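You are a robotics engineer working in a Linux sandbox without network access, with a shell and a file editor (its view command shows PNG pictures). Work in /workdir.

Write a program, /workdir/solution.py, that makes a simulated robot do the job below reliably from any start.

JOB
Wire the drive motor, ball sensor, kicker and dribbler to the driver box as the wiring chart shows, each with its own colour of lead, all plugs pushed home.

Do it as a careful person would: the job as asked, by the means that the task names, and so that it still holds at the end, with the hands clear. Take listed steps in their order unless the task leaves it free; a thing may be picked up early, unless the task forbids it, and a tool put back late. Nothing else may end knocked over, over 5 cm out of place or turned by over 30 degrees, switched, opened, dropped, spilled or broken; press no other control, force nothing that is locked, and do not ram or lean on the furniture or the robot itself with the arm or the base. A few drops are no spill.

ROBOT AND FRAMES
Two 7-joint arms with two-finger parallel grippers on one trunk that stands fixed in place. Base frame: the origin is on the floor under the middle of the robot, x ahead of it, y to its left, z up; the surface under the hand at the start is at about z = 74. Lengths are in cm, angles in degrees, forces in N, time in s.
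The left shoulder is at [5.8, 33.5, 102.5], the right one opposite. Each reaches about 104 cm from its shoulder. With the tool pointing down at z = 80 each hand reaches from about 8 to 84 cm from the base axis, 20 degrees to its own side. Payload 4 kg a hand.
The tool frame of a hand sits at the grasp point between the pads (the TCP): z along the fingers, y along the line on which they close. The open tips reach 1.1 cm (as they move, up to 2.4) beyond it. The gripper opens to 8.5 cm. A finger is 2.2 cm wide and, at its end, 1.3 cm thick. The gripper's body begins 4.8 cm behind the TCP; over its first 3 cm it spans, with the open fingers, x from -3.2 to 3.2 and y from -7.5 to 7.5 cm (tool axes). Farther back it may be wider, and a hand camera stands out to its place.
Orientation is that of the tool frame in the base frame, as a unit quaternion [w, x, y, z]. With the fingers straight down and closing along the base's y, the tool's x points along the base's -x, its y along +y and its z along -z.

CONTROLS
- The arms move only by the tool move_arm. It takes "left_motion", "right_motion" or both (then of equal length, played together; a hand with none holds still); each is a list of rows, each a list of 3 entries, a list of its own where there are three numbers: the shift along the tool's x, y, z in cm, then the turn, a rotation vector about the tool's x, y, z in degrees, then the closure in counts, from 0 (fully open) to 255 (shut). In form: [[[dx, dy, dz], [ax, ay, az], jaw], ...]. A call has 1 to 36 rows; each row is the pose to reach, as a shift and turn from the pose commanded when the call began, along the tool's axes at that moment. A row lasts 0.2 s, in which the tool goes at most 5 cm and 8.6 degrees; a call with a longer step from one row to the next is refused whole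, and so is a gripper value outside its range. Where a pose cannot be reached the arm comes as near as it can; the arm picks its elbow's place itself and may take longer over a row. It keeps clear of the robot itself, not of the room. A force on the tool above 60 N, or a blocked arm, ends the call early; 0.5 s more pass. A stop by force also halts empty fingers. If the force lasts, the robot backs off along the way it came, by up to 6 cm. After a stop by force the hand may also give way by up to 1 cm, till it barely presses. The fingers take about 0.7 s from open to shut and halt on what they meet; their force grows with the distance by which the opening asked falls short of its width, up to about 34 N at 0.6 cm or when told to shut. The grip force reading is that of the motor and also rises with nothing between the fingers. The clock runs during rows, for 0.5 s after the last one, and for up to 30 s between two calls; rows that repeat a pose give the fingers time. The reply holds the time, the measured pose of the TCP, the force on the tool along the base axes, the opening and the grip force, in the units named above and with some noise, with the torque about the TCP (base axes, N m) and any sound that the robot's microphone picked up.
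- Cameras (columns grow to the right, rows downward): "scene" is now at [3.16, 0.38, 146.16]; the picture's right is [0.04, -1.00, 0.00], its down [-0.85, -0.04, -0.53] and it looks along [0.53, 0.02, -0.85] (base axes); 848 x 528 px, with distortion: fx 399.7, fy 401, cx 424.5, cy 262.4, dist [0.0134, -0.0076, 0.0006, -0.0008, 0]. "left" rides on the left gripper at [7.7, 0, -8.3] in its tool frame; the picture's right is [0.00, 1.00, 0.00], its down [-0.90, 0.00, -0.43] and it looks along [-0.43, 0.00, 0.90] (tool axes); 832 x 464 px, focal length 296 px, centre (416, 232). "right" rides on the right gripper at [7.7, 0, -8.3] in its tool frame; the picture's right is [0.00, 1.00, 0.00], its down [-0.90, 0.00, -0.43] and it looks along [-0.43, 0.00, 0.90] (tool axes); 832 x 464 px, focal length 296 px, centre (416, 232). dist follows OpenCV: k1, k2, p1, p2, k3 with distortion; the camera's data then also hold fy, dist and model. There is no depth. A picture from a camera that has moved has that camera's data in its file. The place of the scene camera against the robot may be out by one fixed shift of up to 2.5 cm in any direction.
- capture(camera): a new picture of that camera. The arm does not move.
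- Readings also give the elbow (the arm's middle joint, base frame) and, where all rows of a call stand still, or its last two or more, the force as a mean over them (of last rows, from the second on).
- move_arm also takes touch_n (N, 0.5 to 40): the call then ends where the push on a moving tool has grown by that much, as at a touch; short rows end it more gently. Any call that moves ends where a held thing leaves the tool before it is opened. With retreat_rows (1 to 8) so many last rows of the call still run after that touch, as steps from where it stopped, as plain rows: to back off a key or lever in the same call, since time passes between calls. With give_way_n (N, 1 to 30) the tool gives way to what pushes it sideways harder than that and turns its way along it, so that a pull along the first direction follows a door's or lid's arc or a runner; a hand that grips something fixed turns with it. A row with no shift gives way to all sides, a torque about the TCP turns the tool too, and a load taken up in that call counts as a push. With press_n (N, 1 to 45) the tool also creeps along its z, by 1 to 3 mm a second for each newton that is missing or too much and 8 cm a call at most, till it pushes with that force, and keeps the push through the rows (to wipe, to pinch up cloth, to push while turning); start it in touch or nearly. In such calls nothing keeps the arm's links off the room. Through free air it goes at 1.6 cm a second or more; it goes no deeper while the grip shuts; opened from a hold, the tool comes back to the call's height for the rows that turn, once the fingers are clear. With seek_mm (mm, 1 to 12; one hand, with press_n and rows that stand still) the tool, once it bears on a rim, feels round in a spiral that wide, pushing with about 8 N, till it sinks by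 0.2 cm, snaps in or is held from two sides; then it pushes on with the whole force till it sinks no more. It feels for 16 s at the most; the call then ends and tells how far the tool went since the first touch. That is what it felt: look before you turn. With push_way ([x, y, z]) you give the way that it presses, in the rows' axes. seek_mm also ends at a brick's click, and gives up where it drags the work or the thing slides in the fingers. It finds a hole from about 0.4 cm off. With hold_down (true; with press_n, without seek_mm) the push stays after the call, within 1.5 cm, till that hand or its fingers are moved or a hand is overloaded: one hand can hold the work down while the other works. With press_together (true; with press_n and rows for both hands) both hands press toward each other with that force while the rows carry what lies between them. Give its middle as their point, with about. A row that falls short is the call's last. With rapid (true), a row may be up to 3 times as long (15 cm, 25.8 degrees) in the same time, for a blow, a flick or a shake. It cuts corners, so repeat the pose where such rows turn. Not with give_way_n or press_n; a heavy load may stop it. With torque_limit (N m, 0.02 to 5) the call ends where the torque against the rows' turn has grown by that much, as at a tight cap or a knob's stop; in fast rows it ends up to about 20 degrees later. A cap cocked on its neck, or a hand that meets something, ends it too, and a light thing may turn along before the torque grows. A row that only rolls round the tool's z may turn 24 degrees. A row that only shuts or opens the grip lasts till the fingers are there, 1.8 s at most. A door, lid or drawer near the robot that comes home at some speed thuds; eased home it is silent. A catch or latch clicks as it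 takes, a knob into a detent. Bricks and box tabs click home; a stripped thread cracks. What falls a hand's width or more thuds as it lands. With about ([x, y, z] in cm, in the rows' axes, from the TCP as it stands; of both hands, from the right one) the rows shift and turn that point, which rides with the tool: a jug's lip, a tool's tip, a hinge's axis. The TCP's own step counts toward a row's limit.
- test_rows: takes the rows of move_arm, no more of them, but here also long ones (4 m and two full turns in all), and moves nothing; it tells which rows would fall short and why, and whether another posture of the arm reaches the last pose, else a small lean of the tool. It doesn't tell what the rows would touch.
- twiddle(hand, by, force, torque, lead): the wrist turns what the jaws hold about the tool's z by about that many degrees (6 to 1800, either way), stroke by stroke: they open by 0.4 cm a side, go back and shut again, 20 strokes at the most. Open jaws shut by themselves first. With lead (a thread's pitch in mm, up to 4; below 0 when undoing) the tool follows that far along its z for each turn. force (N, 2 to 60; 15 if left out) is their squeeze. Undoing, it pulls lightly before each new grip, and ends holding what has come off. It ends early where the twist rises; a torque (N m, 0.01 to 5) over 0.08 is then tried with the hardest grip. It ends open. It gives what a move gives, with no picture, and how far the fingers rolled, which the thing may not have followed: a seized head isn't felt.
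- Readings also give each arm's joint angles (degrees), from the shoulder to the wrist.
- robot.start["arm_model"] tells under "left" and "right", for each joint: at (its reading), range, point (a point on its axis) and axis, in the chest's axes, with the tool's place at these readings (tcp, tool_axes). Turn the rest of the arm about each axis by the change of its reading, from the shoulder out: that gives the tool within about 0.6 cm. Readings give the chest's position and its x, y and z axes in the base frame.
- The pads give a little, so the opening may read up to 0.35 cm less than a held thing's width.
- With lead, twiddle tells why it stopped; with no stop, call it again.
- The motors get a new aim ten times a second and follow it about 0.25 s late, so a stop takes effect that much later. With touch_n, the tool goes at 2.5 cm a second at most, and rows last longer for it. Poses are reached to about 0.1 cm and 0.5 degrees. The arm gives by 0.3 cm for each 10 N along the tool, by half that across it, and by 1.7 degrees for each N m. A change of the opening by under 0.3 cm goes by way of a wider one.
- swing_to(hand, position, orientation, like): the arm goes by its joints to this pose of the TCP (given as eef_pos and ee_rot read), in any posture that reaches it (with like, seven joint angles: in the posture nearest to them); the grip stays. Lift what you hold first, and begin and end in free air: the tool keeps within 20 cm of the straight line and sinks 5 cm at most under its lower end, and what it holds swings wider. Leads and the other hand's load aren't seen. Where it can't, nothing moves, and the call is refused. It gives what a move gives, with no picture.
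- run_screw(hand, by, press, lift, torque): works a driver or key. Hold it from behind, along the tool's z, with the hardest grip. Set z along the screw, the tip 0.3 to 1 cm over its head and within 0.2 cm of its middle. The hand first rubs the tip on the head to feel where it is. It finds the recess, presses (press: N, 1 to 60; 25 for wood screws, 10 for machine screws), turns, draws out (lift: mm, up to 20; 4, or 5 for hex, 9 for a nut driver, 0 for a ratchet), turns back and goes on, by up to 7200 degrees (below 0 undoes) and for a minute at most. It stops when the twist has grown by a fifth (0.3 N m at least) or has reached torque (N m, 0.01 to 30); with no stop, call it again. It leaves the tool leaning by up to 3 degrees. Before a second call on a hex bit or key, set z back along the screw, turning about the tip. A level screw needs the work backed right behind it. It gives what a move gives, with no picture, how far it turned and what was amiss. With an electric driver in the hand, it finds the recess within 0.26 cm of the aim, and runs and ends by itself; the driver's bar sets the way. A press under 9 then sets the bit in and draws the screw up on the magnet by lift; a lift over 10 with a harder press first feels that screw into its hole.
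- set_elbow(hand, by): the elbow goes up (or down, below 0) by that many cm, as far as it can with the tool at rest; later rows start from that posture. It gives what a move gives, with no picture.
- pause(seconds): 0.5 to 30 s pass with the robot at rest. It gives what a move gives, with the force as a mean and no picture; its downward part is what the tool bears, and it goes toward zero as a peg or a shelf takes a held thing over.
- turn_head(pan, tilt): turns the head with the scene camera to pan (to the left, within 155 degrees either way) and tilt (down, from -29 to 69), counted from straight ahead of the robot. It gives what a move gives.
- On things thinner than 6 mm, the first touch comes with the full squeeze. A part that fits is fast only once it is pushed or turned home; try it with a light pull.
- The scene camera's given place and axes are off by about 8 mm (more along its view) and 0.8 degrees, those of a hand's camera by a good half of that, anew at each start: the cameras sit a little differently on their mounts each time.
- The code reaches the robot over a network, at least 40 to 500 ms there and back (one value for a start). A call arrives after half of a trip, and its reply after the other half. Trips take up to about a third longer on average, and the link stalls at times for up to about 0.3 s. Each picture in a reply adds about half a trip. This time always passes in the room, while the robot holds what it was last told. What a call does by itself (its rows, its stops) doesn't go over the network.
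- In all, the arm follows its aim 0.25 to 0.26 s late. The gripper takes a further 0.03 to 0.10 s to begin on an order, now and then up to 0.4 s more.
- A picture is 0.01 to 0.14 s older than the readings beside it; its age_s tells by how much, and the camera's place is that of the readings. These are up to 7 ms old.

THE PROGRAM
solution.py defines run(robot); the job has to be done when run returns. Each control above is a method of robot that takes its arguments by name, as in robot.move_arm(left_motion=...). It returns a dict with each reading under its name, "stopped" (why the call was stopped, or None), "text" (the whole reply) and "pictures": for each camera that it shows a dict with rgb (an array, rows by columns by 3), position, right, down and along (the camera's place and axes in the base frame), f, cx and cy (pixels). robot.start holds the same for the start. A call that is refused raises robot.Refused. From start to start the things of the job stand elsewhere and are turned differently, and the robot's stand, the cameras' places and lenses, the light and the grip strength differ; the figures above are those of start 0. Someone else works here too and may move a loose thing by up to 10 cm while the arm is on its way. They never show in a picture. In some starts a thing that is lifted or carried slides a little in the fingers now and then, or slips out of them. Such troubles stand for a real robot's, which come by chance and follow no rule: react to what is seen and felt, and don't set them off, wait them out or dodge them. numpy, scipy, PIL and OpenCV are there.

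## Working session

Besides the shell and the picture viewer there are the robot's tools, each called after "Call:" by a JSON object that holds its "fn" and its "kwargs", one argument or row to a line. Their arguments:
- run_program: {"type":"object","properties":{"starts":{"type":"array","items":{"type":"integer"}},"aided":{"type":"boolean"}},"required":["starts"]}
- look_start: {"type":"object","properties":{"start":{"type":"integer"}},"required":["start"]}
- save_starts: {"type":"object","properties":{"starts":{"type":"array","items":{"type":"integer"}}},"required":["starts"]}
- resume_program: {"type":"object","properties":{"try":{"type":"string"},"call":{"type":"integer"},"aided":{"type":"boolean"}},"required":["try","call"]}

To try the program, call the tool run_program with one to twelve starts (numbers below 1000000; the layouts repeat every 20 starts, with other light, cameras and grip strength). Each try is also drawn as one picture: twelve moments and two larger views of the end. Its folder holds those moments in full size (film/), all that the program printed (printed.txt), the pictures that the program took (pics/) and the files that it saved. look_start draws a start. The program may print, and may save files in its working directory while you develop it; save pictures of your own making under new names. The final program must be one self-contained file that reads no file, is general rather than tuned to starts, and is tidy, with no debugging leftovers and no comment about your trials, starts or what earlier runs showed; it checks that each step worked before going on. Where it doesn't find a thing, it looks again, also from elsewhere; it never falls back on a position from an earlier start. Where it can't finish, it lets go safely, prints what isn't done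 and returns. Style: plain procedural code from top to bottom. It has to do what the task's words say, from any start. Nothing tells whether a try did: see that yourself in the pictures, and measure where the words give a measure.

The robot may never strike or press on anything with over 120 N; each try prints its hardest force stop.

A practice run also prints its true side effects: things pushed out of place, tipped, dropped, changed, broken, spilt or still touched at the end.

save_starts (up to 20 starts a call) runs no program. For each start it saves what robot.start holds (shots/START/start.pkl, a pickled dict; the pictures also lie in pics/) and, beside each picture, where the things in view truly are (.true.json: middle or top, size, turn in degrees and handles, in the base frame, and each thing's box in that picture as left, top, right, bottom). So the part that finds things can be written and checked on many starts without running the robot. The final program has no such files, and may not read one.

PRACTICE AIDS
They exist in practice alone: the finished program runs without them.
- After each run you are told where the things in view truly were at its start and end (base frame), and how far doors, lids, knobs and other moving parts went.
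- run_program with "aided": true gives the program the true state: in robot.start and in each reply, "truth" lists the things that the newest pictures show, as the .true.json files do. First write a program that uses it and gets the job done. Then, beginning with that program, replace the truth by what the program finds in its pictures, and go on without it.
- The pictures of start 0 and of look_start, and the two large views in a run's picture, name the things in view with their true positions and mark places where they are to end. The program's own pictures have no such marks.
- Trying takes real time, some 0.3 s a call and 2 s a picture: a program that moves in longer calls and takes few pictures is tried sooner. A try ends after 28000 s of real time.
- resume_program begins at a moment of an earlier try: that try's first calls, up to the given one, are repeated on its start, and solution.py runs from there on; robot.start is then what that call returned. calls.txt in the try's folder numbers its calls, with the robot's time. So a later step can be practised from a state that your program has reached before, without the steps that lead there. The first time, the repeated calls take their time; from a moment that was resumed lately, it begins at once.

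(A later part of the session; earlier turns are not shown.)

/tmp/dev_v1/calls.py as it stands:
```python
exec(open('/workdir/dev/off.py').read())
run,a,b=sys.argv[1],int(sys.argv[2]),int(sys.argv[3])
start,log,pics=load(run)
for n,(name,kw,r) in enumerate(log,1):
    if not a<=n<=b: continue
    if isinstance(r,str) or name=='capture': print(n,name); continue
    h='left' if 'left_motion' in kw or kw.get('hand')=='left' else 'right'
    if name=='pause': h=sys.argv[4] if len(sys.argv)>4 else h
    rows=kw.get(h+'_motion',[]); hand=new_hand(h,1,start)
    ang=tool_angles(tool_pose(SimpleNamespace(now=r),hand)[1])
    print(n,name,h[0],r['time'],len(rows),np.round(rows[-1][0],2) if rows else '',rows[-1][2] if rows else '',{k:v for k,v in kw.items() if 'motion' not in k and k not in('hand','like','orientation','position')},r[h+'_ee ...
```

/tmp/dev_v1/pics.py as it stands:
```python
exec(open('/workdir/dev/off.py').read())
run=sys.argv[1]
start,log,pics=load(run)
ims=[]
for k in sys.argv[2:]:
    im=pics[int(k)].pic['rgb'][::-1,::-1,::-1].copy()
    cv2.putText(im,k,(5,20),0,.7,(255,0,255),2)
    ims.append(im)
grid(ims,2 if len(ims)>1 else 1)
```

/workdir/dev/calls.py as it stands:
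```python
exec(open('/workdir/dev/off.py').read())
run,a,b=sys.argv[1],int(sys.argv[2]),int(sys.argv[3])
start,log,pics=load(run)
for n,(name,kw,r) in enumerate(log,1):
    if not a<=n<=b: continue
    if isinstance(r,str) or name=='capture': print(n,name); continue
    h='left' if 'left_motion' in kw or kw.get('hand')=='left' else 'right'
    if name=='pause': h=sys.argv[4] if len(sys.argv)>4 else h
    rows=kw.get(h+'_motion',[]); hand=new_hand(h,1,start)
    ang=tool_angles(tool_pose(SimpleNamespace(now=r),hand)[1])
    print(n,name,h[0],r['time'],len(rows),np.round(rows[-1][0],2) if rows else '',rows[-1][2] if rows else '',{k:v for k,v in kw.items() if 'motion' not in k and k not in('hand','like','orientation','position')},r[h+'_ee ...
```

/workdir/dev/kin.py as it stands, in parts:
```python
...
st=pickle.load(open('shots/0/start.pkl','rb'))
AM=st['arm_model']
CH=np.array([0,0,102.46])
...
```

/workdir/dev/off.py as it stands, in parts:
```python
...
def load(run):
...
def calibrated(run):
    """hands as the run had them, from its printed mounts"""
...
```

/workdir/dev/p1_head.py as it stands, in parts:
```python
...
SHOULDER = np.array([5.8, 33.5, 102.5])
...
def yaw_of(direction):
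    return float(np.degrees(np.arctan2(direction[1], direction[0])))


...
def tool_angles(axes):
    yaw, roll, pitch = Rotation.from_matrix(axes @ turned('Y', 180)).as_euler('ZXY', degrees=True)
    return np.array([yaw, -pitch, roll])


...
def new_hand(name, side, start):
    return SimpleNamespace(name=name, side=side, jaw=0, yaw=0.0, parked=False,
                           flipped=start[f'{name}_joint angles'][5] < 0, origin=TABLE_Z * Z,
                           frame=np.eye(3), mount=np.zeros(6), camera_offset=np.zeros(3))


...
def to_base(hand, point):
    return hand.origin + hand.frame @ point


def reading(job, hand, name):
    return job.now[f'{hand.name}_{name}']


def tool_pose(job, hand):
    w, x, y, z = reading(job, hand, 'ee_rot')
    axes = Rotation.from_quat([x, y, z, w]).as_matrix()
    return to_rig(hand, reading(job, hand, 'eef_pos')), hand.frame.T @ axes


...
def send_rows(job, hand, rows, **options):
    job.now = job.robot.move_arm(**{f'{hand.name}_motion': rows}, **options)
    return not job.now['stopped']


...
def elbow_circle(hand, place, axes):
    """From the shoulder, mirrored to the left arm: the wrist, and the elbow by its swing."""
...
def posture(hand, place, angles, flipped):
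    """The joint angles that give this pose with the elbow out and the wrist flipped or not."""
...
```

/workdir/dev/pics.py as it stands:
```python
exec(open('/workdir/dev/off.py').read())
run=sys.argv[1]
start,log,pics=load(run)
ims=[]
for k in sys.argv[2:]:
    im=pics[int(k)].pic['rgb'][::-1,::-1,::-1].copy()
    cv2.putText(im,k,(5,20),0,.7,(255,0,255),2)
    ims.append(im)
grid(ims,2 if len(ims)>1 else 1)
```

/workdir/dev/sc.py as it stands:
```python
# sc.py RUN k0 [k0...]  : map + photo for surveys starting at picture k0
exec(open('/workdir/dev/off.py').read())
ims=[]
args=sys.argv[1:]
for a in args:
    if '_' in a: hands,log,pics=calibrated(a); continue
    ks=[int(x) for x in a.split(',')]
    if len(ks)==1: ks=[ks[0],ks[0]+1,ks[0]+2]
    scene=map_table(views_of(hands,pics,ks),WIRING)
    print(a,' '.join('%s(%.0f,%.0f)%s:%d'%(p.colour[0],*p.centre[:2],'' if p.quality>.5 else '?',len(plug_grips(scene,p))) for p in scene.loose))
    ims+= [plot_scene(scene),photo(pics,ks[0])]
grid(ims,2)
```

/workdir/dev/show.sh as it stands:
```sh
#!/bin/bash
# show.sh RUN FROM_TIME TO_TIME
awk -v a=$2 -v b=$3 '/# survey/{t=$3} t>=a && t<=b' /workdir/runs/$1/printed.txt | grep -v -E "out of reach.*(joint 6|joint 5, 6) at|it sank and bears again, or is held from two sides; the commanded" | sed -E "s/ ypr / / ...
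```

View /workdir/v/b.png

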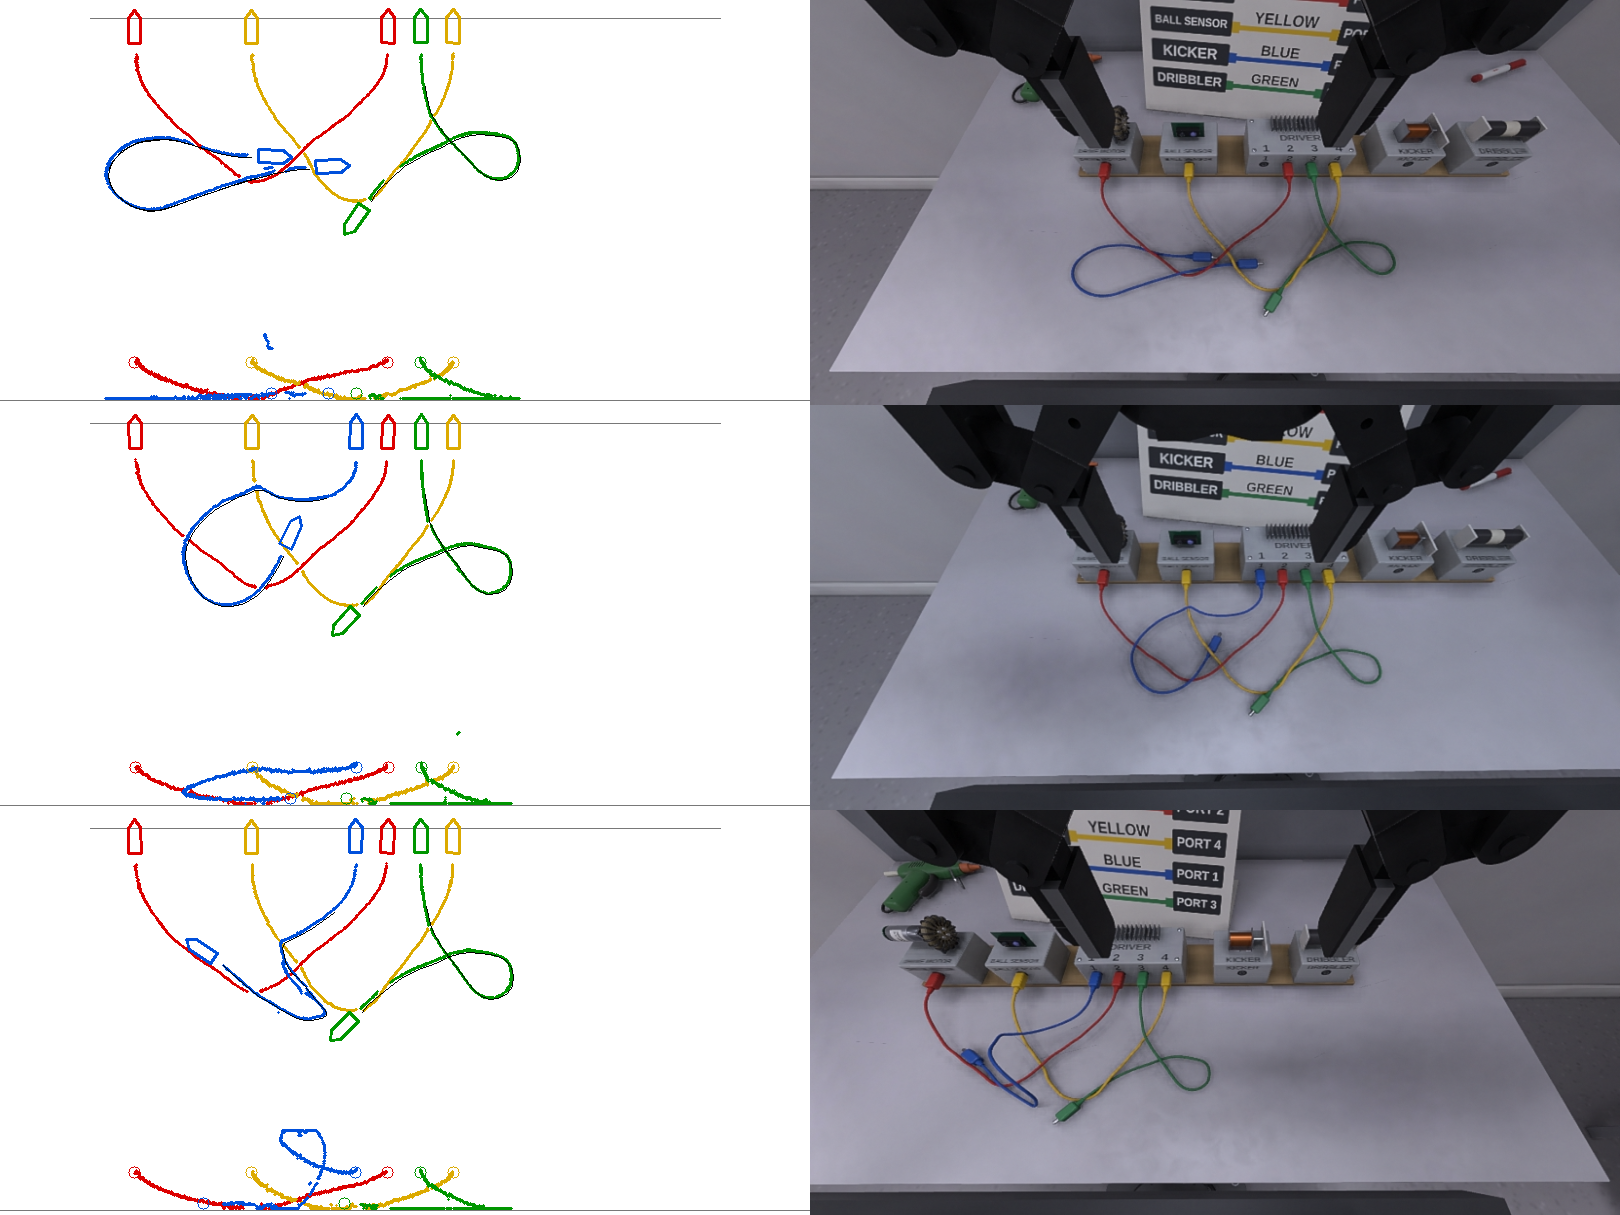

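View /workdir/v/a.png

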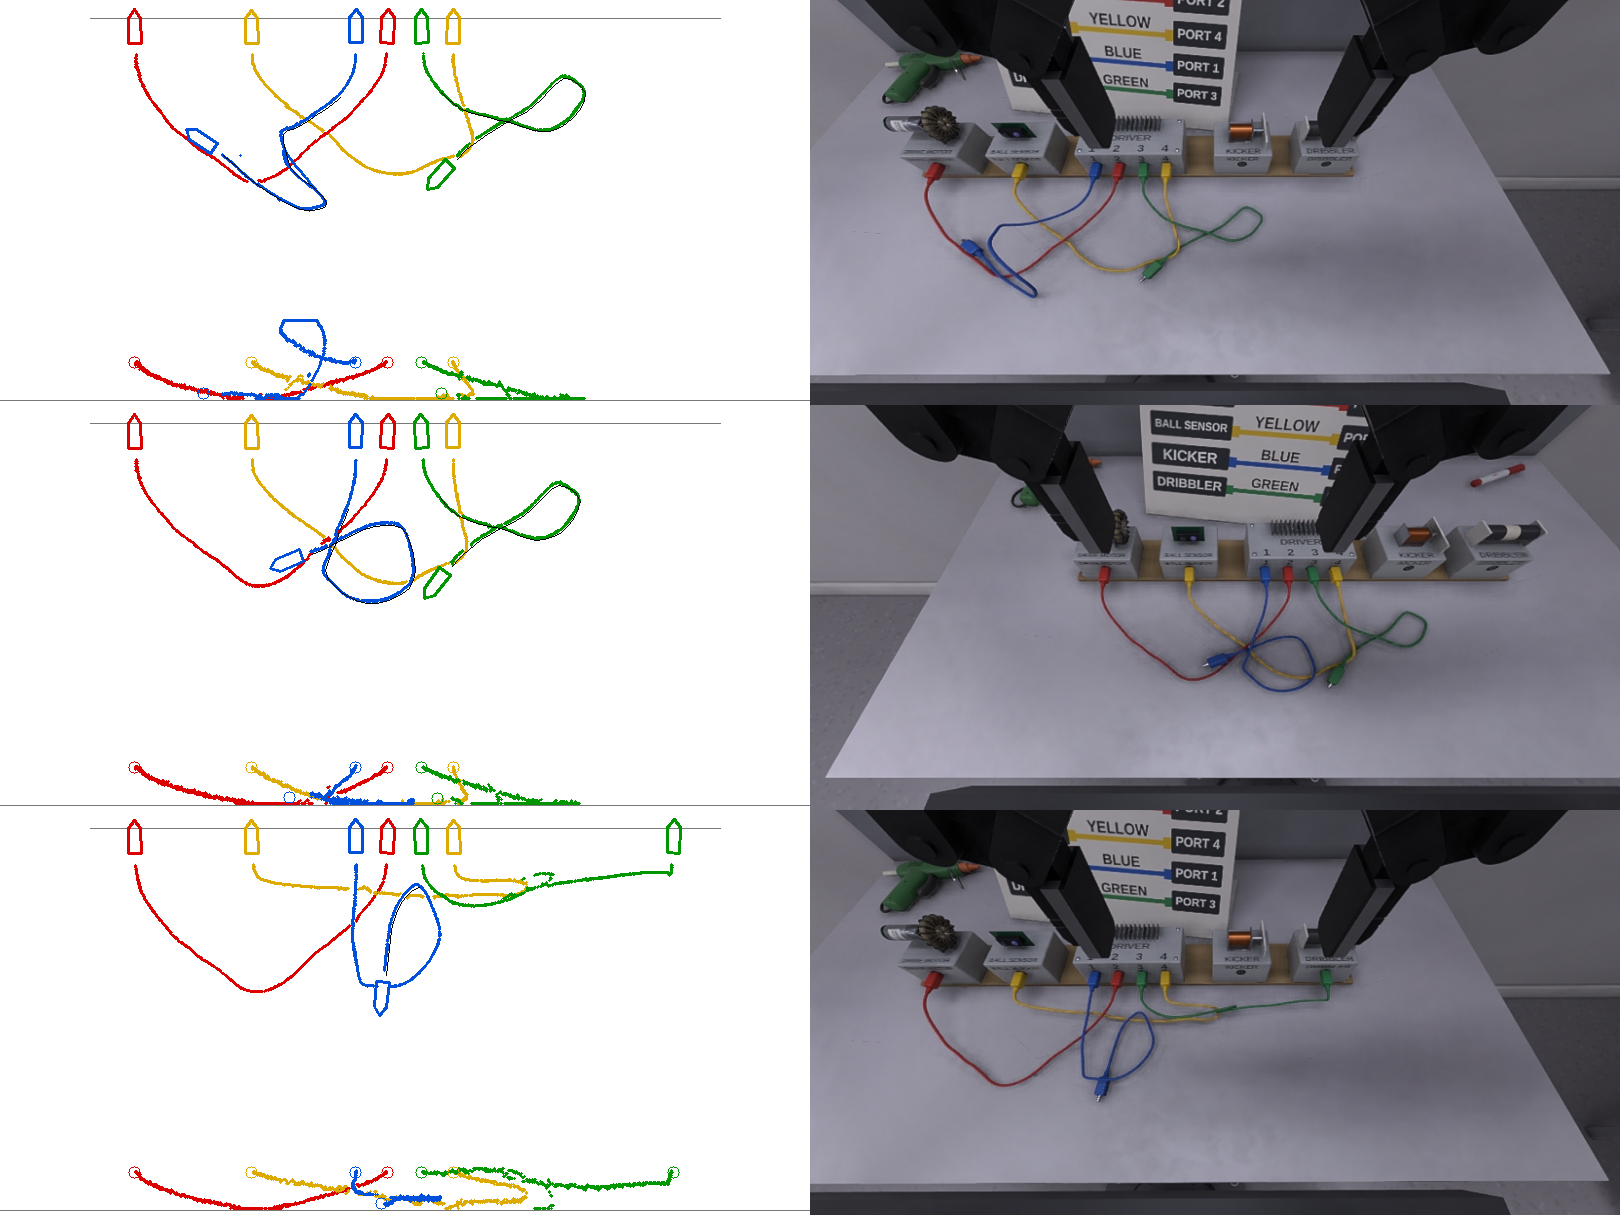

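```bash
cd /workdir; cat > /tmp/t14.py <<'E'
exec(open('/workdir/dev/off.py').read())
import re
st,_,_=load('013_start0'); print(st['arm_model']['left']['range'],st['arm_model']['right']['range'])
for run in ('013_start5','013_start6','013_start9','013_start3'):
    hands,log,pics=calibrated(run); seen=0
    for n,(name,kw,r) in enumerate(log,1):
        if isinstance(r,str) or name!='move_arm': continue
        l=[l for l in r['text'].split('\n') if 'out of reach' in l]
        if not l: continue
        h=hands['left' if 'left_motion' in kw else 'right']; job=SimpleNamespace(now=r)
        place,axes=tool_pose(job,h); ang=tool_angles(axes)
        if place[2]>28 and abs(place[1])<5:
            seen+=1
            if seen>2: continue
        q=np.array(reading(job,h,'joint angles'))
        _,middle,spokes=elbow_circle(h,place,axes)
        elbow=reading(job,h,'elbow')*np.array([1,h.side,1])-SHOULDER-middle
        print(run[4:],n,h.name[0],to_base(h,place).round(0),ang.round(0),'q',q.round(0),'swing %.0f'%yaw_of(spokes@elbow),'model',posture(h,place,ang,q[5]<0).round(0),re.sub(r'.*can: | \(1 is at the shoulder\)','',l[0])[:60])
E
python3 /tmp/t14.py
```

```text
[[-175.0, 175.0], [-126.0, 126.0], [-175.0, 175.0], [2.0, 145.0], [-175.0, 175.0], [-117.0, 117.0], [-175.0, 175.0]] [[-175.0, 175.0], [-126.0, 126.0], [-175.0, 175.0], [2.0, 145.0], [-175.0, 175.0], [-117.0, 117.0], [-175.0, 175.0]]
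start5 62 r [ 52.   3. 106.] [  0. -12.   0.] q [  27.   57.  -48.   19. -148. -118.  -46.] swing 51 model [  27.   58.  -59.   17. -139. -120.  -47.] row 5 (row 5: joint 6 at its end; short by 3.4 cm and 3.0 de
start5 94 r [ 52.   3. 106.] [ -0. -12.   0.] q [  27.   57.  -48.   20. -148. -118.  -46.] swing 47 model [  27.   58.  -59.   19. -138. -120.  -48.] row 5 (row 5: joint 6 at its end; short by 3.5 cm and 3.0 de
start5 361 r [31. 26. 78.] [-106.    0.   -0.] q [  64.   60.   -6.   58. -174.  -63. -176.] swing 8 model [  46.   71.  -60.   57. -124.  -77.  160.] row 6 (row 6: joint 5, 7 at its end; short by 2.6 cm and 1.0
start5 370 r [ 48.  11. 107.] [ 0. -7.  0.] q [  40.   58.  -44.   12. -147. -118.  -51.] swing 49 model [  41.   60.  -56.    6. -133. -121.  -50.] row 3 (row 3: joint 6 at its end; short by 1.4 cm and 1.0 de
start6 170 r [32. 17. 94.] [-110.   -0.    0.] q [  58.   40.   -8.   69. -174.  -72. -176.] swing 8 model [  34.   55.  -69.   68. -130.  -87.  156.] row 8 (row 8: joint 5, 7 at its end; short by 0.8 cm and 7.0
start6 483 r [ 37. -10.  95.] [106.  10.  -0.] q [  -5.   85. -131.  108.   71.  117.  176.] swing 121 model [ -24.   44.  -90.  108.   41.   68. -151.] row 7 (row 7: joint 6, 7 at its end; short by 1.8 cm and 7.0
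start9 156 r [ 50.   5. 106.] [ -0. -15.  -0.] q [  29.   57.  -49.   21. -150. -118.  -50.] swing 49 model [  29.   58.  -59.   19. -141. -121.  -52.] row 5 (row 5: joint 6 at its end; short by 0.6 cm and 1.0 de
start9 327 r [27. 20. 85.] [-103.   -0.   -0.] q [  65.   45.   -6.   76. -175.  -59. -175.] swing 7 model [  39.   61.  -66.   75. -125.  -77.  153.] row 1 (row 1: joint 5, 7 at its end; short by 1.1 cm and 1.0
start9 334 r [27. 20. 76.] [-103.    0.   -0.] q [  66.   53.   -5.   79. -175.  -49. -176.] swing 6 model [  40.   68.  -62.   78. -120.  -70.  150.] row 1 (row 1: joint 5, 7 at its end; short by 1.9 cm and 1.0
start9 360 r [26. 26. 78.] [-102.    0.   -0.] q [  68.   58.   -6.   62. -175.  -61. -176.] swing 8 model [  49.   70.  -60.   61. -124.  -76.  159.] row 4 (row 4: joint 5, 7 at its end; short by 2.8 cm and 1.0
start9 411 r [26. 38. 78.] [68.  0. -0.] q [  73.   85.  -59.    4. -121.  -93.   -9.] swing 74 model [  73.   84.  -55.    3. -125.  -94.   -8.] row 4 (row 4: joint 4 at its end; short by 1.3 cm and 0.0 de
start9 414 r [26. 38. 81.] [68.  1.  0.] q [  74.   83.  -65.    2. -115.  -95.   -8.] swing 82 model [  73.   82.  -55.    3. -125.  -96.   -8.] row 3 (row 3: joint 4 at its end; short by 0.8 cm and 0.0 de
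start9 415 r [26. 37. 85.] [68.  1.  0.] q [  74.   80.  -67.    2. -114.  -98.   -8.] swing 90 model [  73.   79.  -55.    3. -125.  -98.   -8.] row 2 (row 2: joint 4 at its end; short by 1.9 cm and 0.0 de
start9 439 l [28. 39. 77.] [-125.    0.   -0.] q [-64.  70. -86. 145. -99. -71.  46.] swing 74 model [ -62.   55.  -76.  146. -102.  -54.   49.] row 7 (row 7: joint 4 at its end; short by 0.4 cm and 0.0 de
start9 519 l [ 36. -16.  85.] [113.  -0.  -0.] q [  56.   47.   -7.   74. -174.  -60. -176.] swing 5 model [  31.   62.  -65.   73. -125.  -78.  153.] row 2 (row 2: joint 5, 7 at its end; short by 0.5 cm and 3.0
start9 520 l [ 36. -16.  83.] [113.  -0.   0.] q [  55.   48.   -7.   75. -174.  -58. -176.] swing 7 model [  31.   63.  -64.   74. -124.  -76.  153.] row 3 (row 3: joint 5, 7 at its end; short by 0.9 cm and 1.0
start9 534 l [ 38. -16.  93.] [116.  11.   0.] q [  55.   53.   -6.   45. -175.  -94. -175.] swing 8 model [  41.   62.  -62.   43. -132. -104.  166.] row 9 (row 9: joint 5, 7 at its end; short by 1.6 cm and 6.0
start3 61 r [ 58.  -8. 106.] [  0. -13.   0.] q [  20.   54.  -14.   21. -175. -117.  -28.] swing 17 model [  15.   58.  -59.   19. -137. -122.  -36.] row 5 (row 5: joint 5, 6 at its end; short by 2.6 cm and 2.0
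start3 89 r [ 58.  -8. 106.] [  0. -12.   0.] q [  20.   53.  -14.   21. -175. -117.  -28.] swing 16 model [  15.   57.  -59.   19. -137. -121.  -36.] row 5 (row 5: joint 5, 6 at its end; short by 2.7 cm and 2.0
start3 461 r [62. 20. 86.] [ 0. 13. -1.] q [  48.   80.  -64.    1. -106.  -91.  -48.] swing 93 model [  47.   79.  -55.    3. -115.  -91.  -48.] row 4 (row 4: joint 4 at its end; short by 0.8 cm and 0.0 de
start3 463 r [62. 20. 88.] [ 0. 13. -1.] q [  48.   79.  -64.    2. -106.  -92.  -48.] swing 81 model [  47.   77.  -55.    3. -115.  -93.  -48.] row 2 (row 2: joint 4 at its end; short by 2.3 cm and 0.0 de
```

```bash
cd /workdir; dev/show.sh 013_start3 250 700 | grep -v -E "# (first|hold|pushed|seat)|snap|^      "; grep "# gap" runs/013*/printed.txt | awk '{print $4}' | sort -n | uniq -c | tr '\n' ' '; python3 dev/sc.py 013_start3 27 34 60
```

```text
  # survey 257.3 {2: np.float64(-0.05), 6: np.float64(-0.06)} 
plug_in yellow with the right hand 1 None
  # step True 1.03 [-8.48, -6.77, 0.73] {[-8.31, -7.34, 2.66], [106.84, 11.49, 0.0], 3.0, 1.71, 0.0
(p30 c125)   # close yellow [-8.49, -6.74, 0.73] [107.1, -1.5, 3.3] q 0.96 yellow [-8.49, -6.72, 0.73] ypr [107.2, -1.3, 3.6] q 0.96
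  # grip {[-8.32, -7.28, 2.66], [107.21, 11.26, 0.0], 3.0, 1.68, 0.0
  # down [-0.05, -0.01, 0.07] [-0.7, -1.2, 0.4]
  # gap 1.41 [-0.6, 0.0, -0.2]
  # FAILED
(p34 c159) (p35 c161) (p36 c164)   # survey 370.9 {2: np.float64(-0.05), 6: np.float64(-0.07)} 
plug_in green with the right hand 7 None
  # step True 2.94 [-16.58, -4.45, 0.73] {[-16.6, -5.05, 2.66], [87.91, 11.6, 0.0], 2.0, 0.28, 0.87
(p37 c168)   # close green [-16.58, -4.44, 0.75] [87.8, -1.3, -0.1] q 0.97 green [-16.57, -4.41, 0.75] ypr [87.7, -1.2, -0.4] q 1.00
  # grip {[-16.63, -5.81, 2.7], [87.73, 21.18, 0.0], 2.0, 0.14, 2.08
  # down [-0.01, -0.08, 0.0] [0.7, -0.1, -0.5]
  # gap 1.39 [0.4, -0.7, 0.2]
  # stopped 177 stopped in row 3 (right hand): the force on the tool changed by as much as was asked; the commanded pose now l
  # stopped 180 stopped in row 14 (right hand): the force on the tool changed by as much as was asked; the commanded pose now 
  # FAILED
(p38 c185) (p39 c187) (p40 c190)   # survey 436.7 {2: np.float64(-0.02), 6: np.float64(0.08)} 
plug_in green with the right hand 4 None
  # step True 2.76 [-22.64, -7.09, 0.81] {[-22.79, -7.71, 2.67], [76.31, 12.96, 0.0], 3.0, 0.79, 0.0
(p41 c195)   # close green [-22.64, -7.1, 0.81] [76.5, -1.9, 2.5] q 0.99 green [-22.64, -7.1, 0.81] ypr [76.5, -1.7, 2.4] q 0.98
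  # grip {[-22.77, -7.67, 2.66], [76.55, 11.71, 0.0], 3.0, 0.93, 0.0
  # down [0.03, -0.08, -0.07] [0.7, 0.0, -0.4]
  # gap 1.41 [-0.1, 0.0, 0.2]
(p44 c215) (p45 c217) (p46 c220)   # survey 504.0 {2: np.float64(-0.03), 4: np.float64(-0.01), 6: np.float64(0.06)} 
plug_in green with the right hand 7 None
  # step True 1.26 [-5.23, -7.47, 0.75] {[-5.58, -7.52, 2.62], [6.88, 4.66, 0.0], 3.0, 0.12, 1.31
(p47 c224)   # close green [-5.26, -7.47, 0.74] [7.0, -0.2, -1.8] q 0.99 green [-5.28, -7.48, 0.74] ypr [7.0, -0.1, -1.7] q 1.00
  # grip None
  # FAILED
(p48 c227) (p49 c229) (p50 c232)   # survey 534.7 {2: np.float64(-0.03), 4: np.float64(-0.01), 6: np.float64(0.06)} 
plug_in green with the right hand 7 None
  # step True 1.99 [-5.21, -7.48, 0.76] {[-5.72, -7.54, 2.64], [6.79, 9.4, 0.0], 3.0, 0.78, 0.0
(p51 c236)   # close green [-5.26, -7.48, 0.76] [6.8, 0.9, -2.5] q 0.98 green [-5.29, -7.48, 0.76] ypr [6.8, 1.1, -2.3] q 1.00
  # grip None
  # FAILED
(p52 c239) (p53 c241) (p54 c244)   # survey 561.6 {2: np.float64(-0.04), 4: np.float64(-0.01), 6: np.float64(0.07)} 
plug_in green with the right hand 7 None
  # step True 3.98 [-5.24, -7.47, 0.77] {[-5.77, -7.53, 2.65], [6.69, 10.12, 0.0], 3.0, 0.87, 0.0
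(p55 c248)   # close green [-5.23, -7.48, 0.74] [6.9, -0.2, -2.0] q 0.98 green [-5.24, -7.48, 0.74] ypr [7.1, -0.1, -1.0] q 1.00
  # grip None
  # FAILED
(p56 c251) (p57 c253) (p58 c256)   # survey 590.1 {2: np.float64(-0.04), 4: np.float64(-0.02), 6: np.float64(0.05)} 
drag_free red with the right hand None [-26.  12.   0.]
  # step True 4.43 [-12.42, -4.54, 0.74] {[-14.93, 3.21, 2.37], [103.77, 0.0, 0.0], 1.6, 0.46, 0.56, [-14.93, 3.21, 0.2], 8.32}
(p59 c261)   # cable grip [-15.04, 3.72, 2.37] [102.14, 0.0, 0.0] 0.88 8.73
  # down [-0.07, -0.08, -0.04] [-0.1, 0.7, 0.1]
  # gap 0.3 [0.4, -0.8, 0.2]
  # dragged True [-25.99, 11.94, 4.4] 0.3 [1.0, -0.1, -0.3]
(p60 c275) (p61 c277) (p62 c280)   # survey 647.5 {2: np.float64(-0.04), 4: np.float64(-0.04), 6: np.float64(0.06)} 
drag_free green with the right hand None [-22.  -8.  -0.]
  # step True 3.13 [-5.16, -7.5, 0.77] {[-13.93, -7.41, 2.37], [-10.32, 0.0, 0.0], 1.6, 1.38, 0.59, [-13.93, -7.41, 0.19], 8.86, [-13.14, -7.66, 0.0]}
(p63 c283)   # cable grip [-12.72, -7.63, 2.37] [-6.92, 0.0, 0.0] 0.43 7.62
  # down [0.05, 0.04, 0.01] [-0.8, -0.4, 0.0]
  # gap 0.32 [0.3, 1.4, 1.1]
  # stopped 290 stopped in row 5 (right hand): the force on the tool changed by as much as was asked; the commanded pose now l
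  # dragged False [-19.79, -7.98, 4.38] 0.32 [2.4, -0.1, -0.6]
  # FAILED
  # 294 heard: pop
(p64 c296) (p65 c298) (p66 c301)   # survey 695.1 {2: np.float64(0.11), 4: np.float64(-0.01)} 
drag_free blue with the right hand None [-20. -16.   0.]
  # step True 3.6 [-10.22, -12.99, 0.77] {[-15.37, -11.23, 2.37], [-16.71, 0.0, 0.0], 1.6, 0.41, 0.47, [-15.37, -11.23, 0.48], 5.46, [-15.0, -13.79, 0.0]}
(p67 c305)   # cable grip [-16.57, -10.89, 2.37] [-18.1, 0.0, 0.0] 0.62 6.71
  # down [0.05, -0.03, -0.07] [0.6, 0.3, 0.3]
  # gap 0.28 [-0.3, 0.8, 0.2]
  # dragged True [-20.03, -15.96, 4.45] 0.28 [-0.1, 0.7, -0.6]
(p68 c318) (p69 c320) (p70 c323) 
      1 0.12       1 0.16       2 0.2       1 0.21       3 0.22       1 0.23       2 0.24       2 0.25       2 0.26       2 0.27       2 0.28       3 0.29       4 0.3       1 0.31       4 0.32       2 0.33       2 0.34       1 0.35       1 1.35       2 1.37       8 1.38      12 1.39      15 1.4      20 1.41       5 1.42       4 1.43       1 1.48 27 r(-25,1):57 r(-17,-0):0 y(-4,-5):0 y(-8,-7):57 g(-23,-7):57 g(-17,-7):0
34 r(-26,-0):0 r(-17,-1):0 y(-4,-2):0 y(-7,-0):0 g(-23,-7):57 g(-17,-4):24
60 r(-28,-1):0 r(-22,4):0 y(-9,2):0 y(-4,-3):0 g(-5,-7):57
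```

View /workdir/v/a.png

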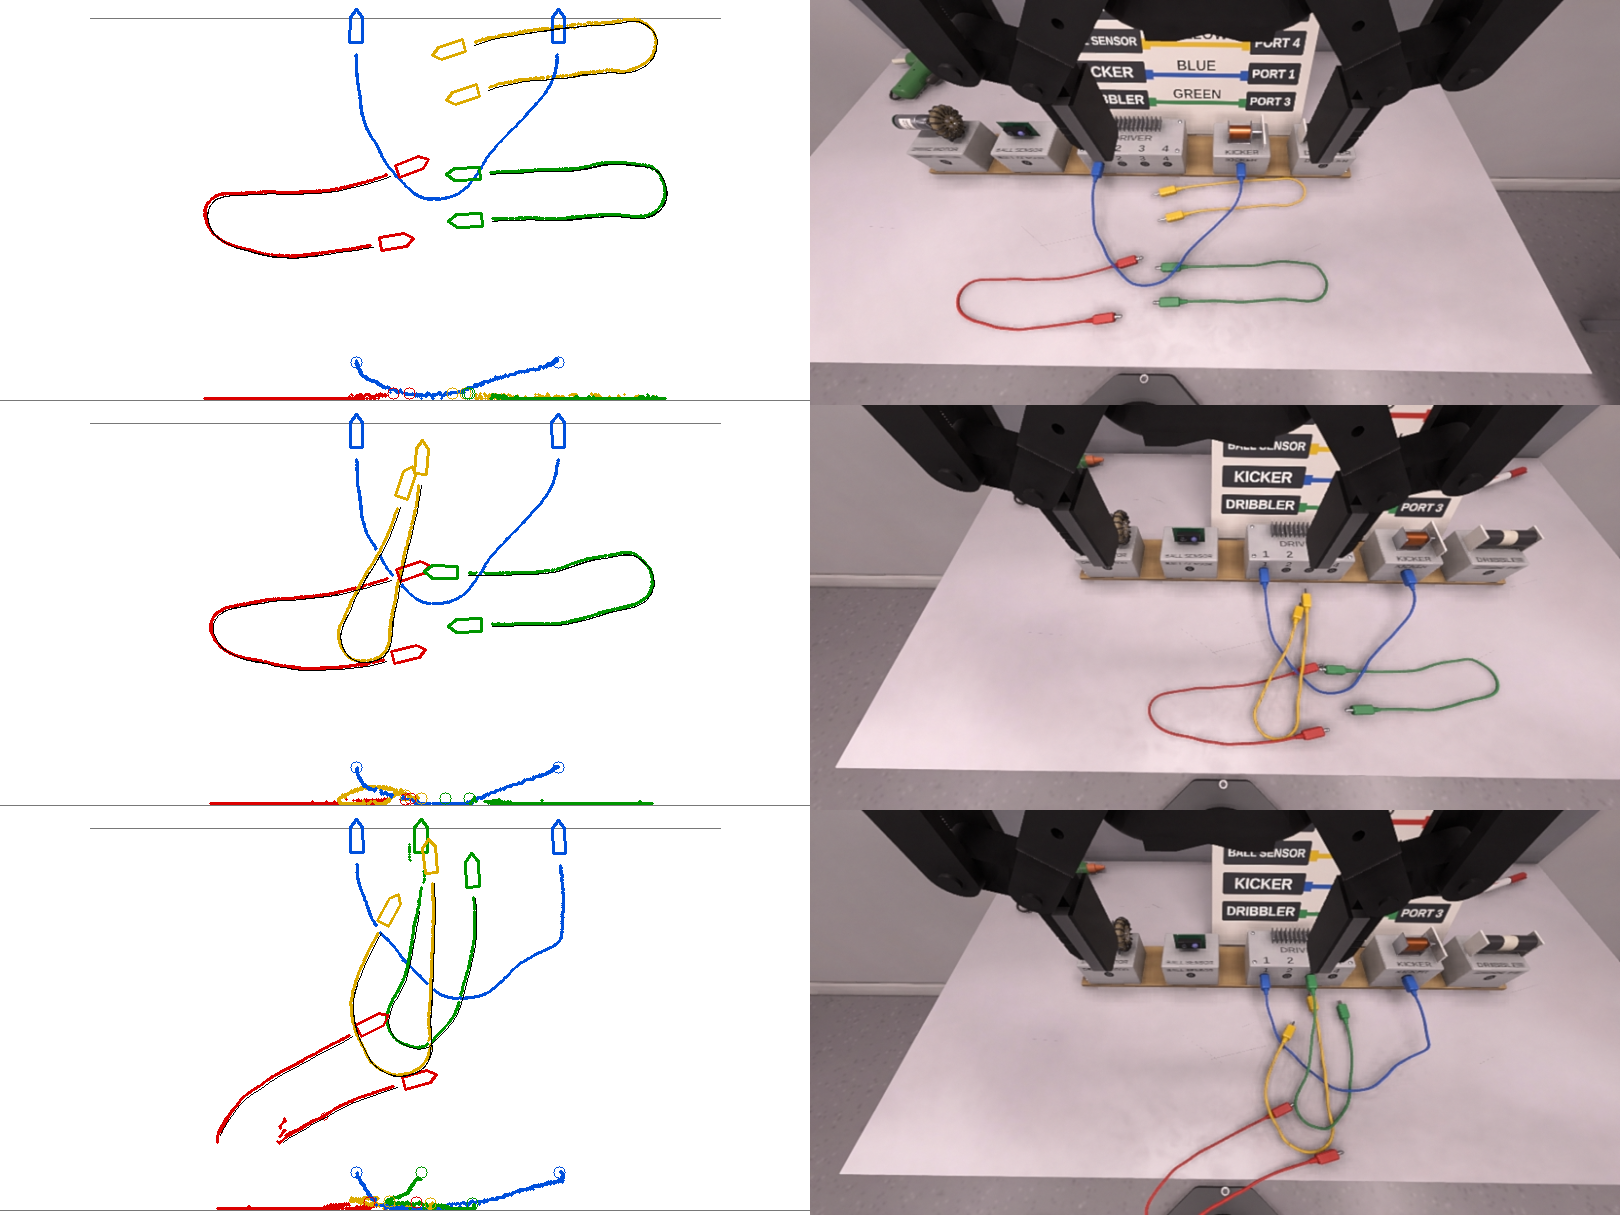

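```bash
cd /workdir; python3 dev/calls.py 013_start3 284 297 | cut -c1-190; python3 dev/calls.py 013_start3 173 184 | cut -c1-190; python3 dev/pics.py 013_start3 63 64 37 38
```

```text
284 move_arm r 664.3 1 [-1.2   0.05  1.13] 207 {} [51.26, -17.55, 84.41] [-6.9  0.2  0.2] [-0.1, -0.3, 0.3] 1.62  
285 move_arm r 667.4 7 [-0.   -0.07  5.73] 207 {'touch_n': 4} [51.25, -17.67, 78.75] [-6.9  0.2 -0.2] [0.5, 0.1, 0.6] 1.62  
286 move_arm r 668.4 2 [-0.01  0.04  0.04] 207 {'touch_n': 4} [51.25, -17.65, 78.67] [-6.9  0.2 -0.2] [0.5, -0.6, 0.5] 1.62  
287 move_arm r 671.1 10 [-0.01  0.07  2.19] 207 {'touch_n': 3} [51.33, -17.56, 76.49] [-6.9 -0.3 -0.2] [-0.8, -0.4, 0.0] 1.62  
288 move_arm r 672.5 3 [0 0 0] 239 {} [51.31, -17.6, 76.51] [-6.8 -0.2  0.1] [-0.12, 0.19, -0.21] 0.54  
289 move_arm r 673.9 3 [0 0 0] 255 {} [51.3, -17.59, 76.54] [-6.9 -0.4  0.1] [-0.21, -0.02, 0.61] 0.32  
290 move_arm r 678.7 5 [ 9.2  -1.5  -1.88] 255 {'touch_n': 5.5} [44.21, -17.96, 78.49] [-6.7  0.3  0. ] [2.4, -0.1, -0.6] 0.32 stopped in row 5 (right hand): 
291 move_arm r 679.9 3 [ 0.01 -0.    1.01] 255 {'touch_n': 3} [44.29, -17.95, 77.5] [-6.7  0.2  0. ] [2.9, -1.2, 0.4] 0.32  
292 move_arm r 681.3 3 [0 0 0] 207 {} [44.28, -17.88, 77.46] [-6.7  0.6  0.1] [3.95, -0.37, 0.28] 1.58  
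293 move_arm r 683.2 6 [-0.07  0.02 -7.  ] 207 {} [44.4, -17.97, 84.39] [-6.7  0.7  0. ] [6.0, -0.7, -2.2] 1.58  
294 move_arm r 684.6 4 [-0.09  0.01 -7.72] 207 {} [44.11, -17.84, 92.16] [-6.7 -0.2 -0. ] [0.3, -0.9, -0.1] 1.58  
295 move_arm r 686.2 5 [ -2.42  -4.89 -14.96] 0 {} [46.28, -23.03, 106.98] [-0.2  0.6  0. ] [0.2, 0.1, -0.1] 8.53  
296 capture
297 move_arm r 690.5 6 [-13.65  13.12   1.01] 0 {} [58.55, -11.18, 106.32] [  0.1 -13.4   0. ] [0.5, 0.0, -0.1] 8.53  
173 move_arm r 398.6 3 [0 0 0] 255 {} [47.37, -15.86, 76.81] [87.8 21.2 -0.1] [-0.06, -0.01, -0.21] 1.39  
174 move_arm r 401.6 3 [-2.09 -0.01 -5.39] 255 {'touch_n': 5.5} [47.51, -15.85, 82.6] [87.8 21.2  0.2] [-0.4, 0.7, -0.9] 1.39  
175 move_arm r 407.3 7 [11.08 -4.71 -4.31] 255 {'touch_n': 5.5} [51.62, -27.91, 82.66] [44.2 20.6 -0. ] [0.2, 1.4, -0.1] 1.39  
176 set_elbow r 408.8 0   {'by': -5.91389411766303} [51.65, -27.88, 82.68] [44.2 20.6 -0. ] [0.0, -0.2, 0.7] 1.39  
177 move_arm r 411.5 7 [  4.98 -11.72  -1.77] 255 {'touch_n': 5.5} [53.24, -31.51, 82.69] [29.9 21.1 -0. ] [2.6, 2.2, -1.4] 1.39 stopped in row 3 (right hand): 
178 move_arm r 412.4 1 [0. 0. 0.] 255 {'touch_n': 5.5} [53.13, -31.44, 82.69] [30.1 20.7  0.1] [2.7, 2.37, -1.04] 1.39  
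179 move_arm r 419.1 5 [-4.96 13.96  1.89] 255 {'touch_n': 5.5} [50.59, -16.83, 82.55] [30.  20.4 -0.1] [-0.7, 0.2, 0.7] 1.39  
180 move_arm r 422.5 15 [1.96 0.01 5.28] 255 {'touch_n': 3} [50.56, -16.82, 78.27] [30.  20.4 -0.1] [0.1, -0.2, 0.5] 1.39 stopped in row 14 (right hand) 
181 move_arm r 423.9 3 [0 0 0] 165 {} [50.56, -16.82, 78.27] [30.  20.4 -0.1] [0.02, 0.05, 0.19] 3.03  
182 move_arm r 425.8 6 [-2.44 -0.01 -6.56] 165 {} [50.54, -16.89, 85.18] [30.  20.4  0. ] [-0.6, -0.6, 0.7] 3.03  
183 move_arm r 427.6 6 [-2.41  0.   -6.49] 165 {} [50.53, -16.87, 92.19] [30.  -0.1  0.3] [-0.4, 0.0, 0.0] 3.03  
184 move_arm r 429.4 6 [  6.99  -2.96 -14.92] 0 {} [46.07, -22.96, 107.04] [ 0.5  1.1 -0. ] [-0.2, -0.4, 0.1] 8.54  
```

View /workdir/v/a.png

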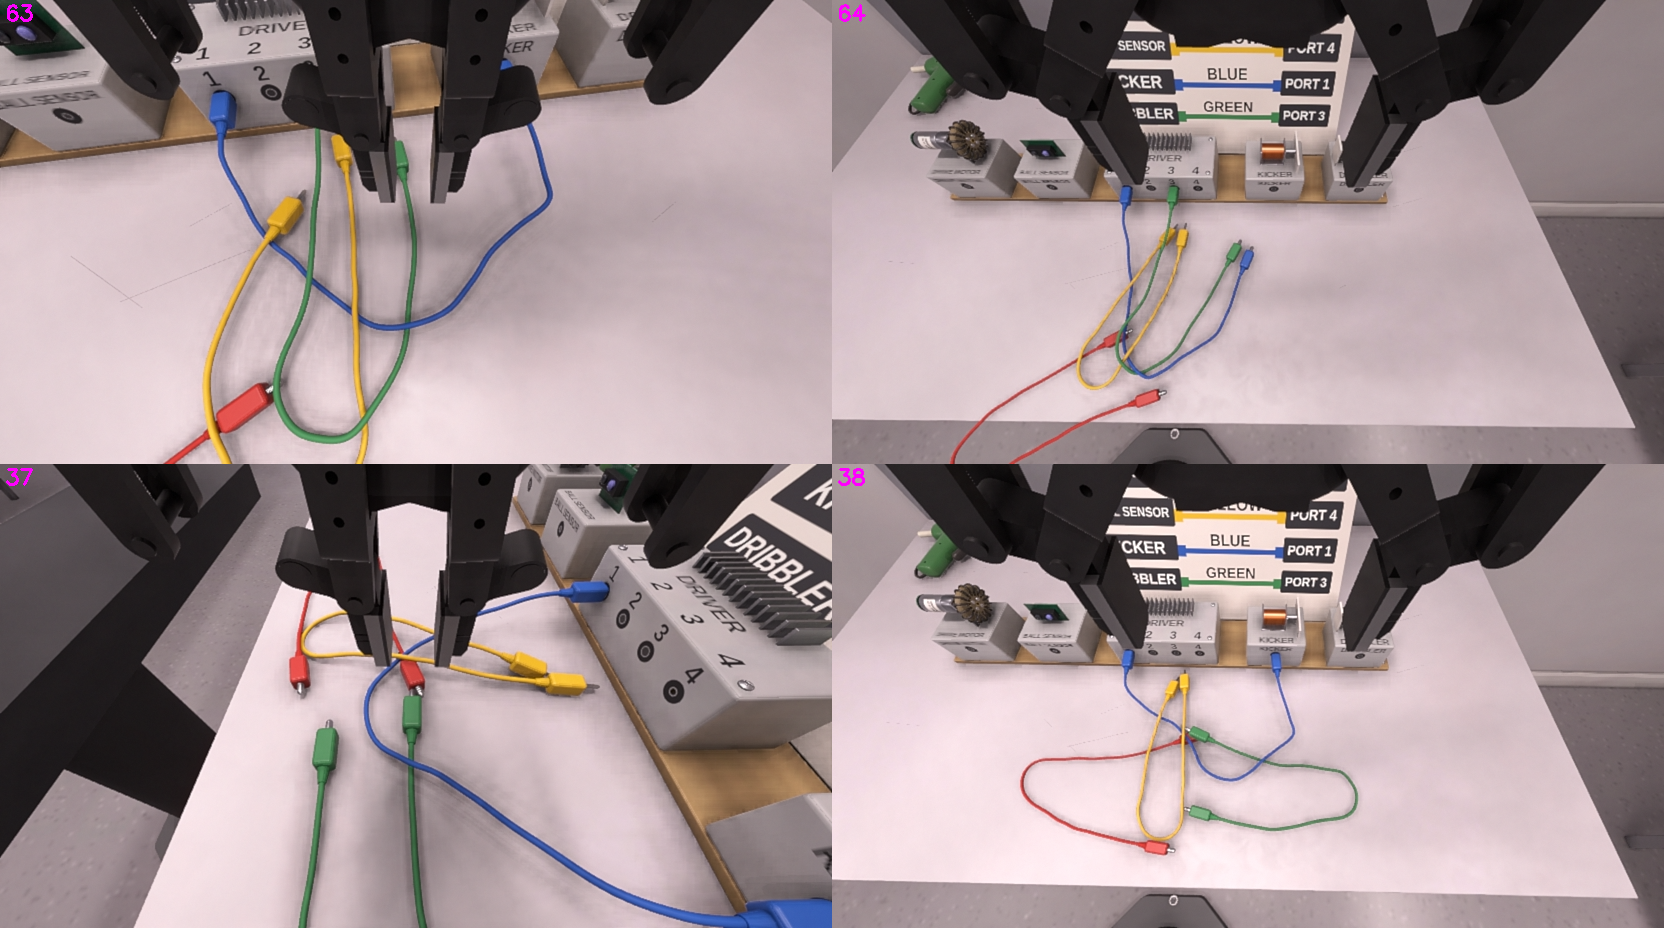

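```bash
cd /workdir; for r in runs/013*; do echo $r $(grep "# seat" $r/printed.txt | awk '{print $3":"substr($5,2)}' | tr '\n' ' '); done; grep -h -E "^plug_in|pushed|heard" runs/013_start*/printed.txt | cut -c1-70 | awk '/^plug_in/{c=$2; printf "\n%s %s %s:",$2,$5,$7} /pushed/{printf " %s",$3} /heard/{printf " [%s]",$4}' | grep -v yellow | tr '\n' ';'; ls runs/013_start3; grep "# survey" runs/013_start3/printed.txt | sed 's/np.float64//g'; cat runs/013_start3/*.txt | grep -i "truly, at the end" | head -2
```

```text
runs/013_start0 6:-1.36, 2:-1.33, 7:-1.39, 4:-1.35, 0:-1.34, 3:-1.35, 1:-1.39, 5:-1.4,
runs/013_start1 6:-1.43, 2:-1.36, 7:-1.37, 5:-1.42, 4:-1.37,
runs/013_start3 2:-1.35, 6:-1.37, 4:-1.37, 7:-1.36, 6:-1.38, 0:-1.32, 1:-1.34, 2:-1.36, 5:-1.38, 3:-1.35,
runs/013_start5 7:-1.41, 5:-1.36, 6:-1.4, 2:-1.35, 4:-1.34,
runs/013_start6 5:-1.37, 1:-1.38, 4:-1.3, 0:-1.4, 3:-1.34, 2:-1.36, 7:-1.4, 6:-1.36,
runs/013_start9 4:-1.29, 7:-1.39, 5:-1.36, 0:-1.3, 2:-1.37, 6:-1.39, 3:-1.36, 1:-1.36,
;blue right 6: [snap] 0.03;blue right 2: [snap] 0.05;green right 7: [snap] 0.03;green right 4: [snap] -0.04;red left 0: [snap] -0.0;red left 3: [snap] -0.0;blue right 6: [snap] 0.1;blue right 2: [snap] 0.02;green right 7: [snap] -0.09;green right 4: [snap] -0.08;blue right 2: [snap] 0.04;blue right 6: [snap] 0.05;green right 7:;green right 4: [snap] 0.03;green right 7:;green right 7:;green right 7: [pop];green right 7: [snap] 0.05;blue right 6: [snap] 0.02;red right 0: [snap] 0.03;blue right 2: 0.0;red right 3: [snap] 0.03;green right 7: [snap] 0.05;green right 4:;blue left 6: [snap] 0.02;blue left 2: [snap] 0.03;green right 4: [snap] 0.03;green right 4: [snap] -0.08;red left 0: [snap] 0.12;red right 3: [snap] 0.03;blue left 2: [snap] 0.06;blue right 6:;blue right 6:;green right 7: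 [snap] -0.05;blue right 6: [snap] 0.0;green right 4: [snap] 0.03;green right 7: [snap] 0.08;red left 0: [snap] 0.04;blue left 2: [snap] 0.02;blue left 6: [snap] 0.11;red left 3: [snap] 0.08;calls.txt
film
film.png
log.pkl
pics
printed.txt
solution.py
  # survey 144.8 {} 
  # survey 201.3 {2: (-0.07)} 
  # survey 257.3 {2: (-0.05), 6: (-0.06)} 
  # survey 370.9 {2: (-0.05), 6: (-0.07)} 
  # survey 436.7 {2: (-0.02), 6: (0.08)} 
  # survey 504.0 {2: (-0.03), 4: (-0.01), 6: (0.06)} 
  # survey 534.7 {2: (-0.03), 4: (-0.01), 6: (0.06)} 
  # survey 561.6 {2: (-0.04), 4: (-0.01), 6: (0.07)} 
  # survey 590.1 {2: (-0.04), 4: (-0.02), 6: (0.05)} 
  # survey 647.5 {2: (-0.04), 4: (-0.04), 6: (0.06)} 
  # survey 695.1 {2: (0.11), 4: (-0.01)} 
  # survey 744.5 {2: (0.13), 4: (-0.01)} 
  # survey 804.0 {2: (0.11), 4: (-0.01), 7: (-0.08)} 
  # survey 863.4 {2: (0.11), 4: (-0.02), 6: (-0.07), 7: (-0.06)} 
  # survey 911.0 {2: (0.15), 4: (-0.03), 6: (-0.06), 7: (-0.06)} 
  # survey 1022.7 {2: (0.14), 4: (-0.03), 6: (-0.07), 7: (-0.07)} 
  # survey 1090.1 {0: (-0.07), 2: (0.14), 4: (-0.01), 6: (-0.04), 7: (-0.05)} 
  # survey 1202.9 {0: (-0.05), 2: (0.14), 4: (-0.02), 6: (-0.04), 7: (-0.05)} 
  # survey 1260.3 {0: (-0.06), 1: (-0.06), 2: (0.15), 4: (-0.02), 6: (-0.04), 7: (-0.06)} 
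  # survey 1312.7 {0: (-0.06), 1: (-0.06), 2: (-0.05), 4: (-0.01), 6: (-0.04), 7: (-0.07)} 
  # survey 1357.9 {0: (-0.06), 1: (-0.07), 2: (-0.07), 4: (-0.03), 6: (-0.06), 7: (-0.06)} 
  # survey 1436.5 {0: (-0.03), 1: (-0.05), 2: (-0.04), 4: (-0.02), 5: (-0.05), 6: (-0.04), 7: (-0.07)} 
  # survey 1487.2 {0: (-0.05), 1: (-0.04), 2: (-0.06), 4: (-0.01), 5: (-0.04), 6: (-0.04), 7: (-0.07)} 
  # survey 1546.5 {0: (-0.04), 1: (-0.04), 2: (-0.05), 3: (-0.08), 4: (-0.01), 5: (-0.04), 6: (-0.04), 7: (-0.08)}
```

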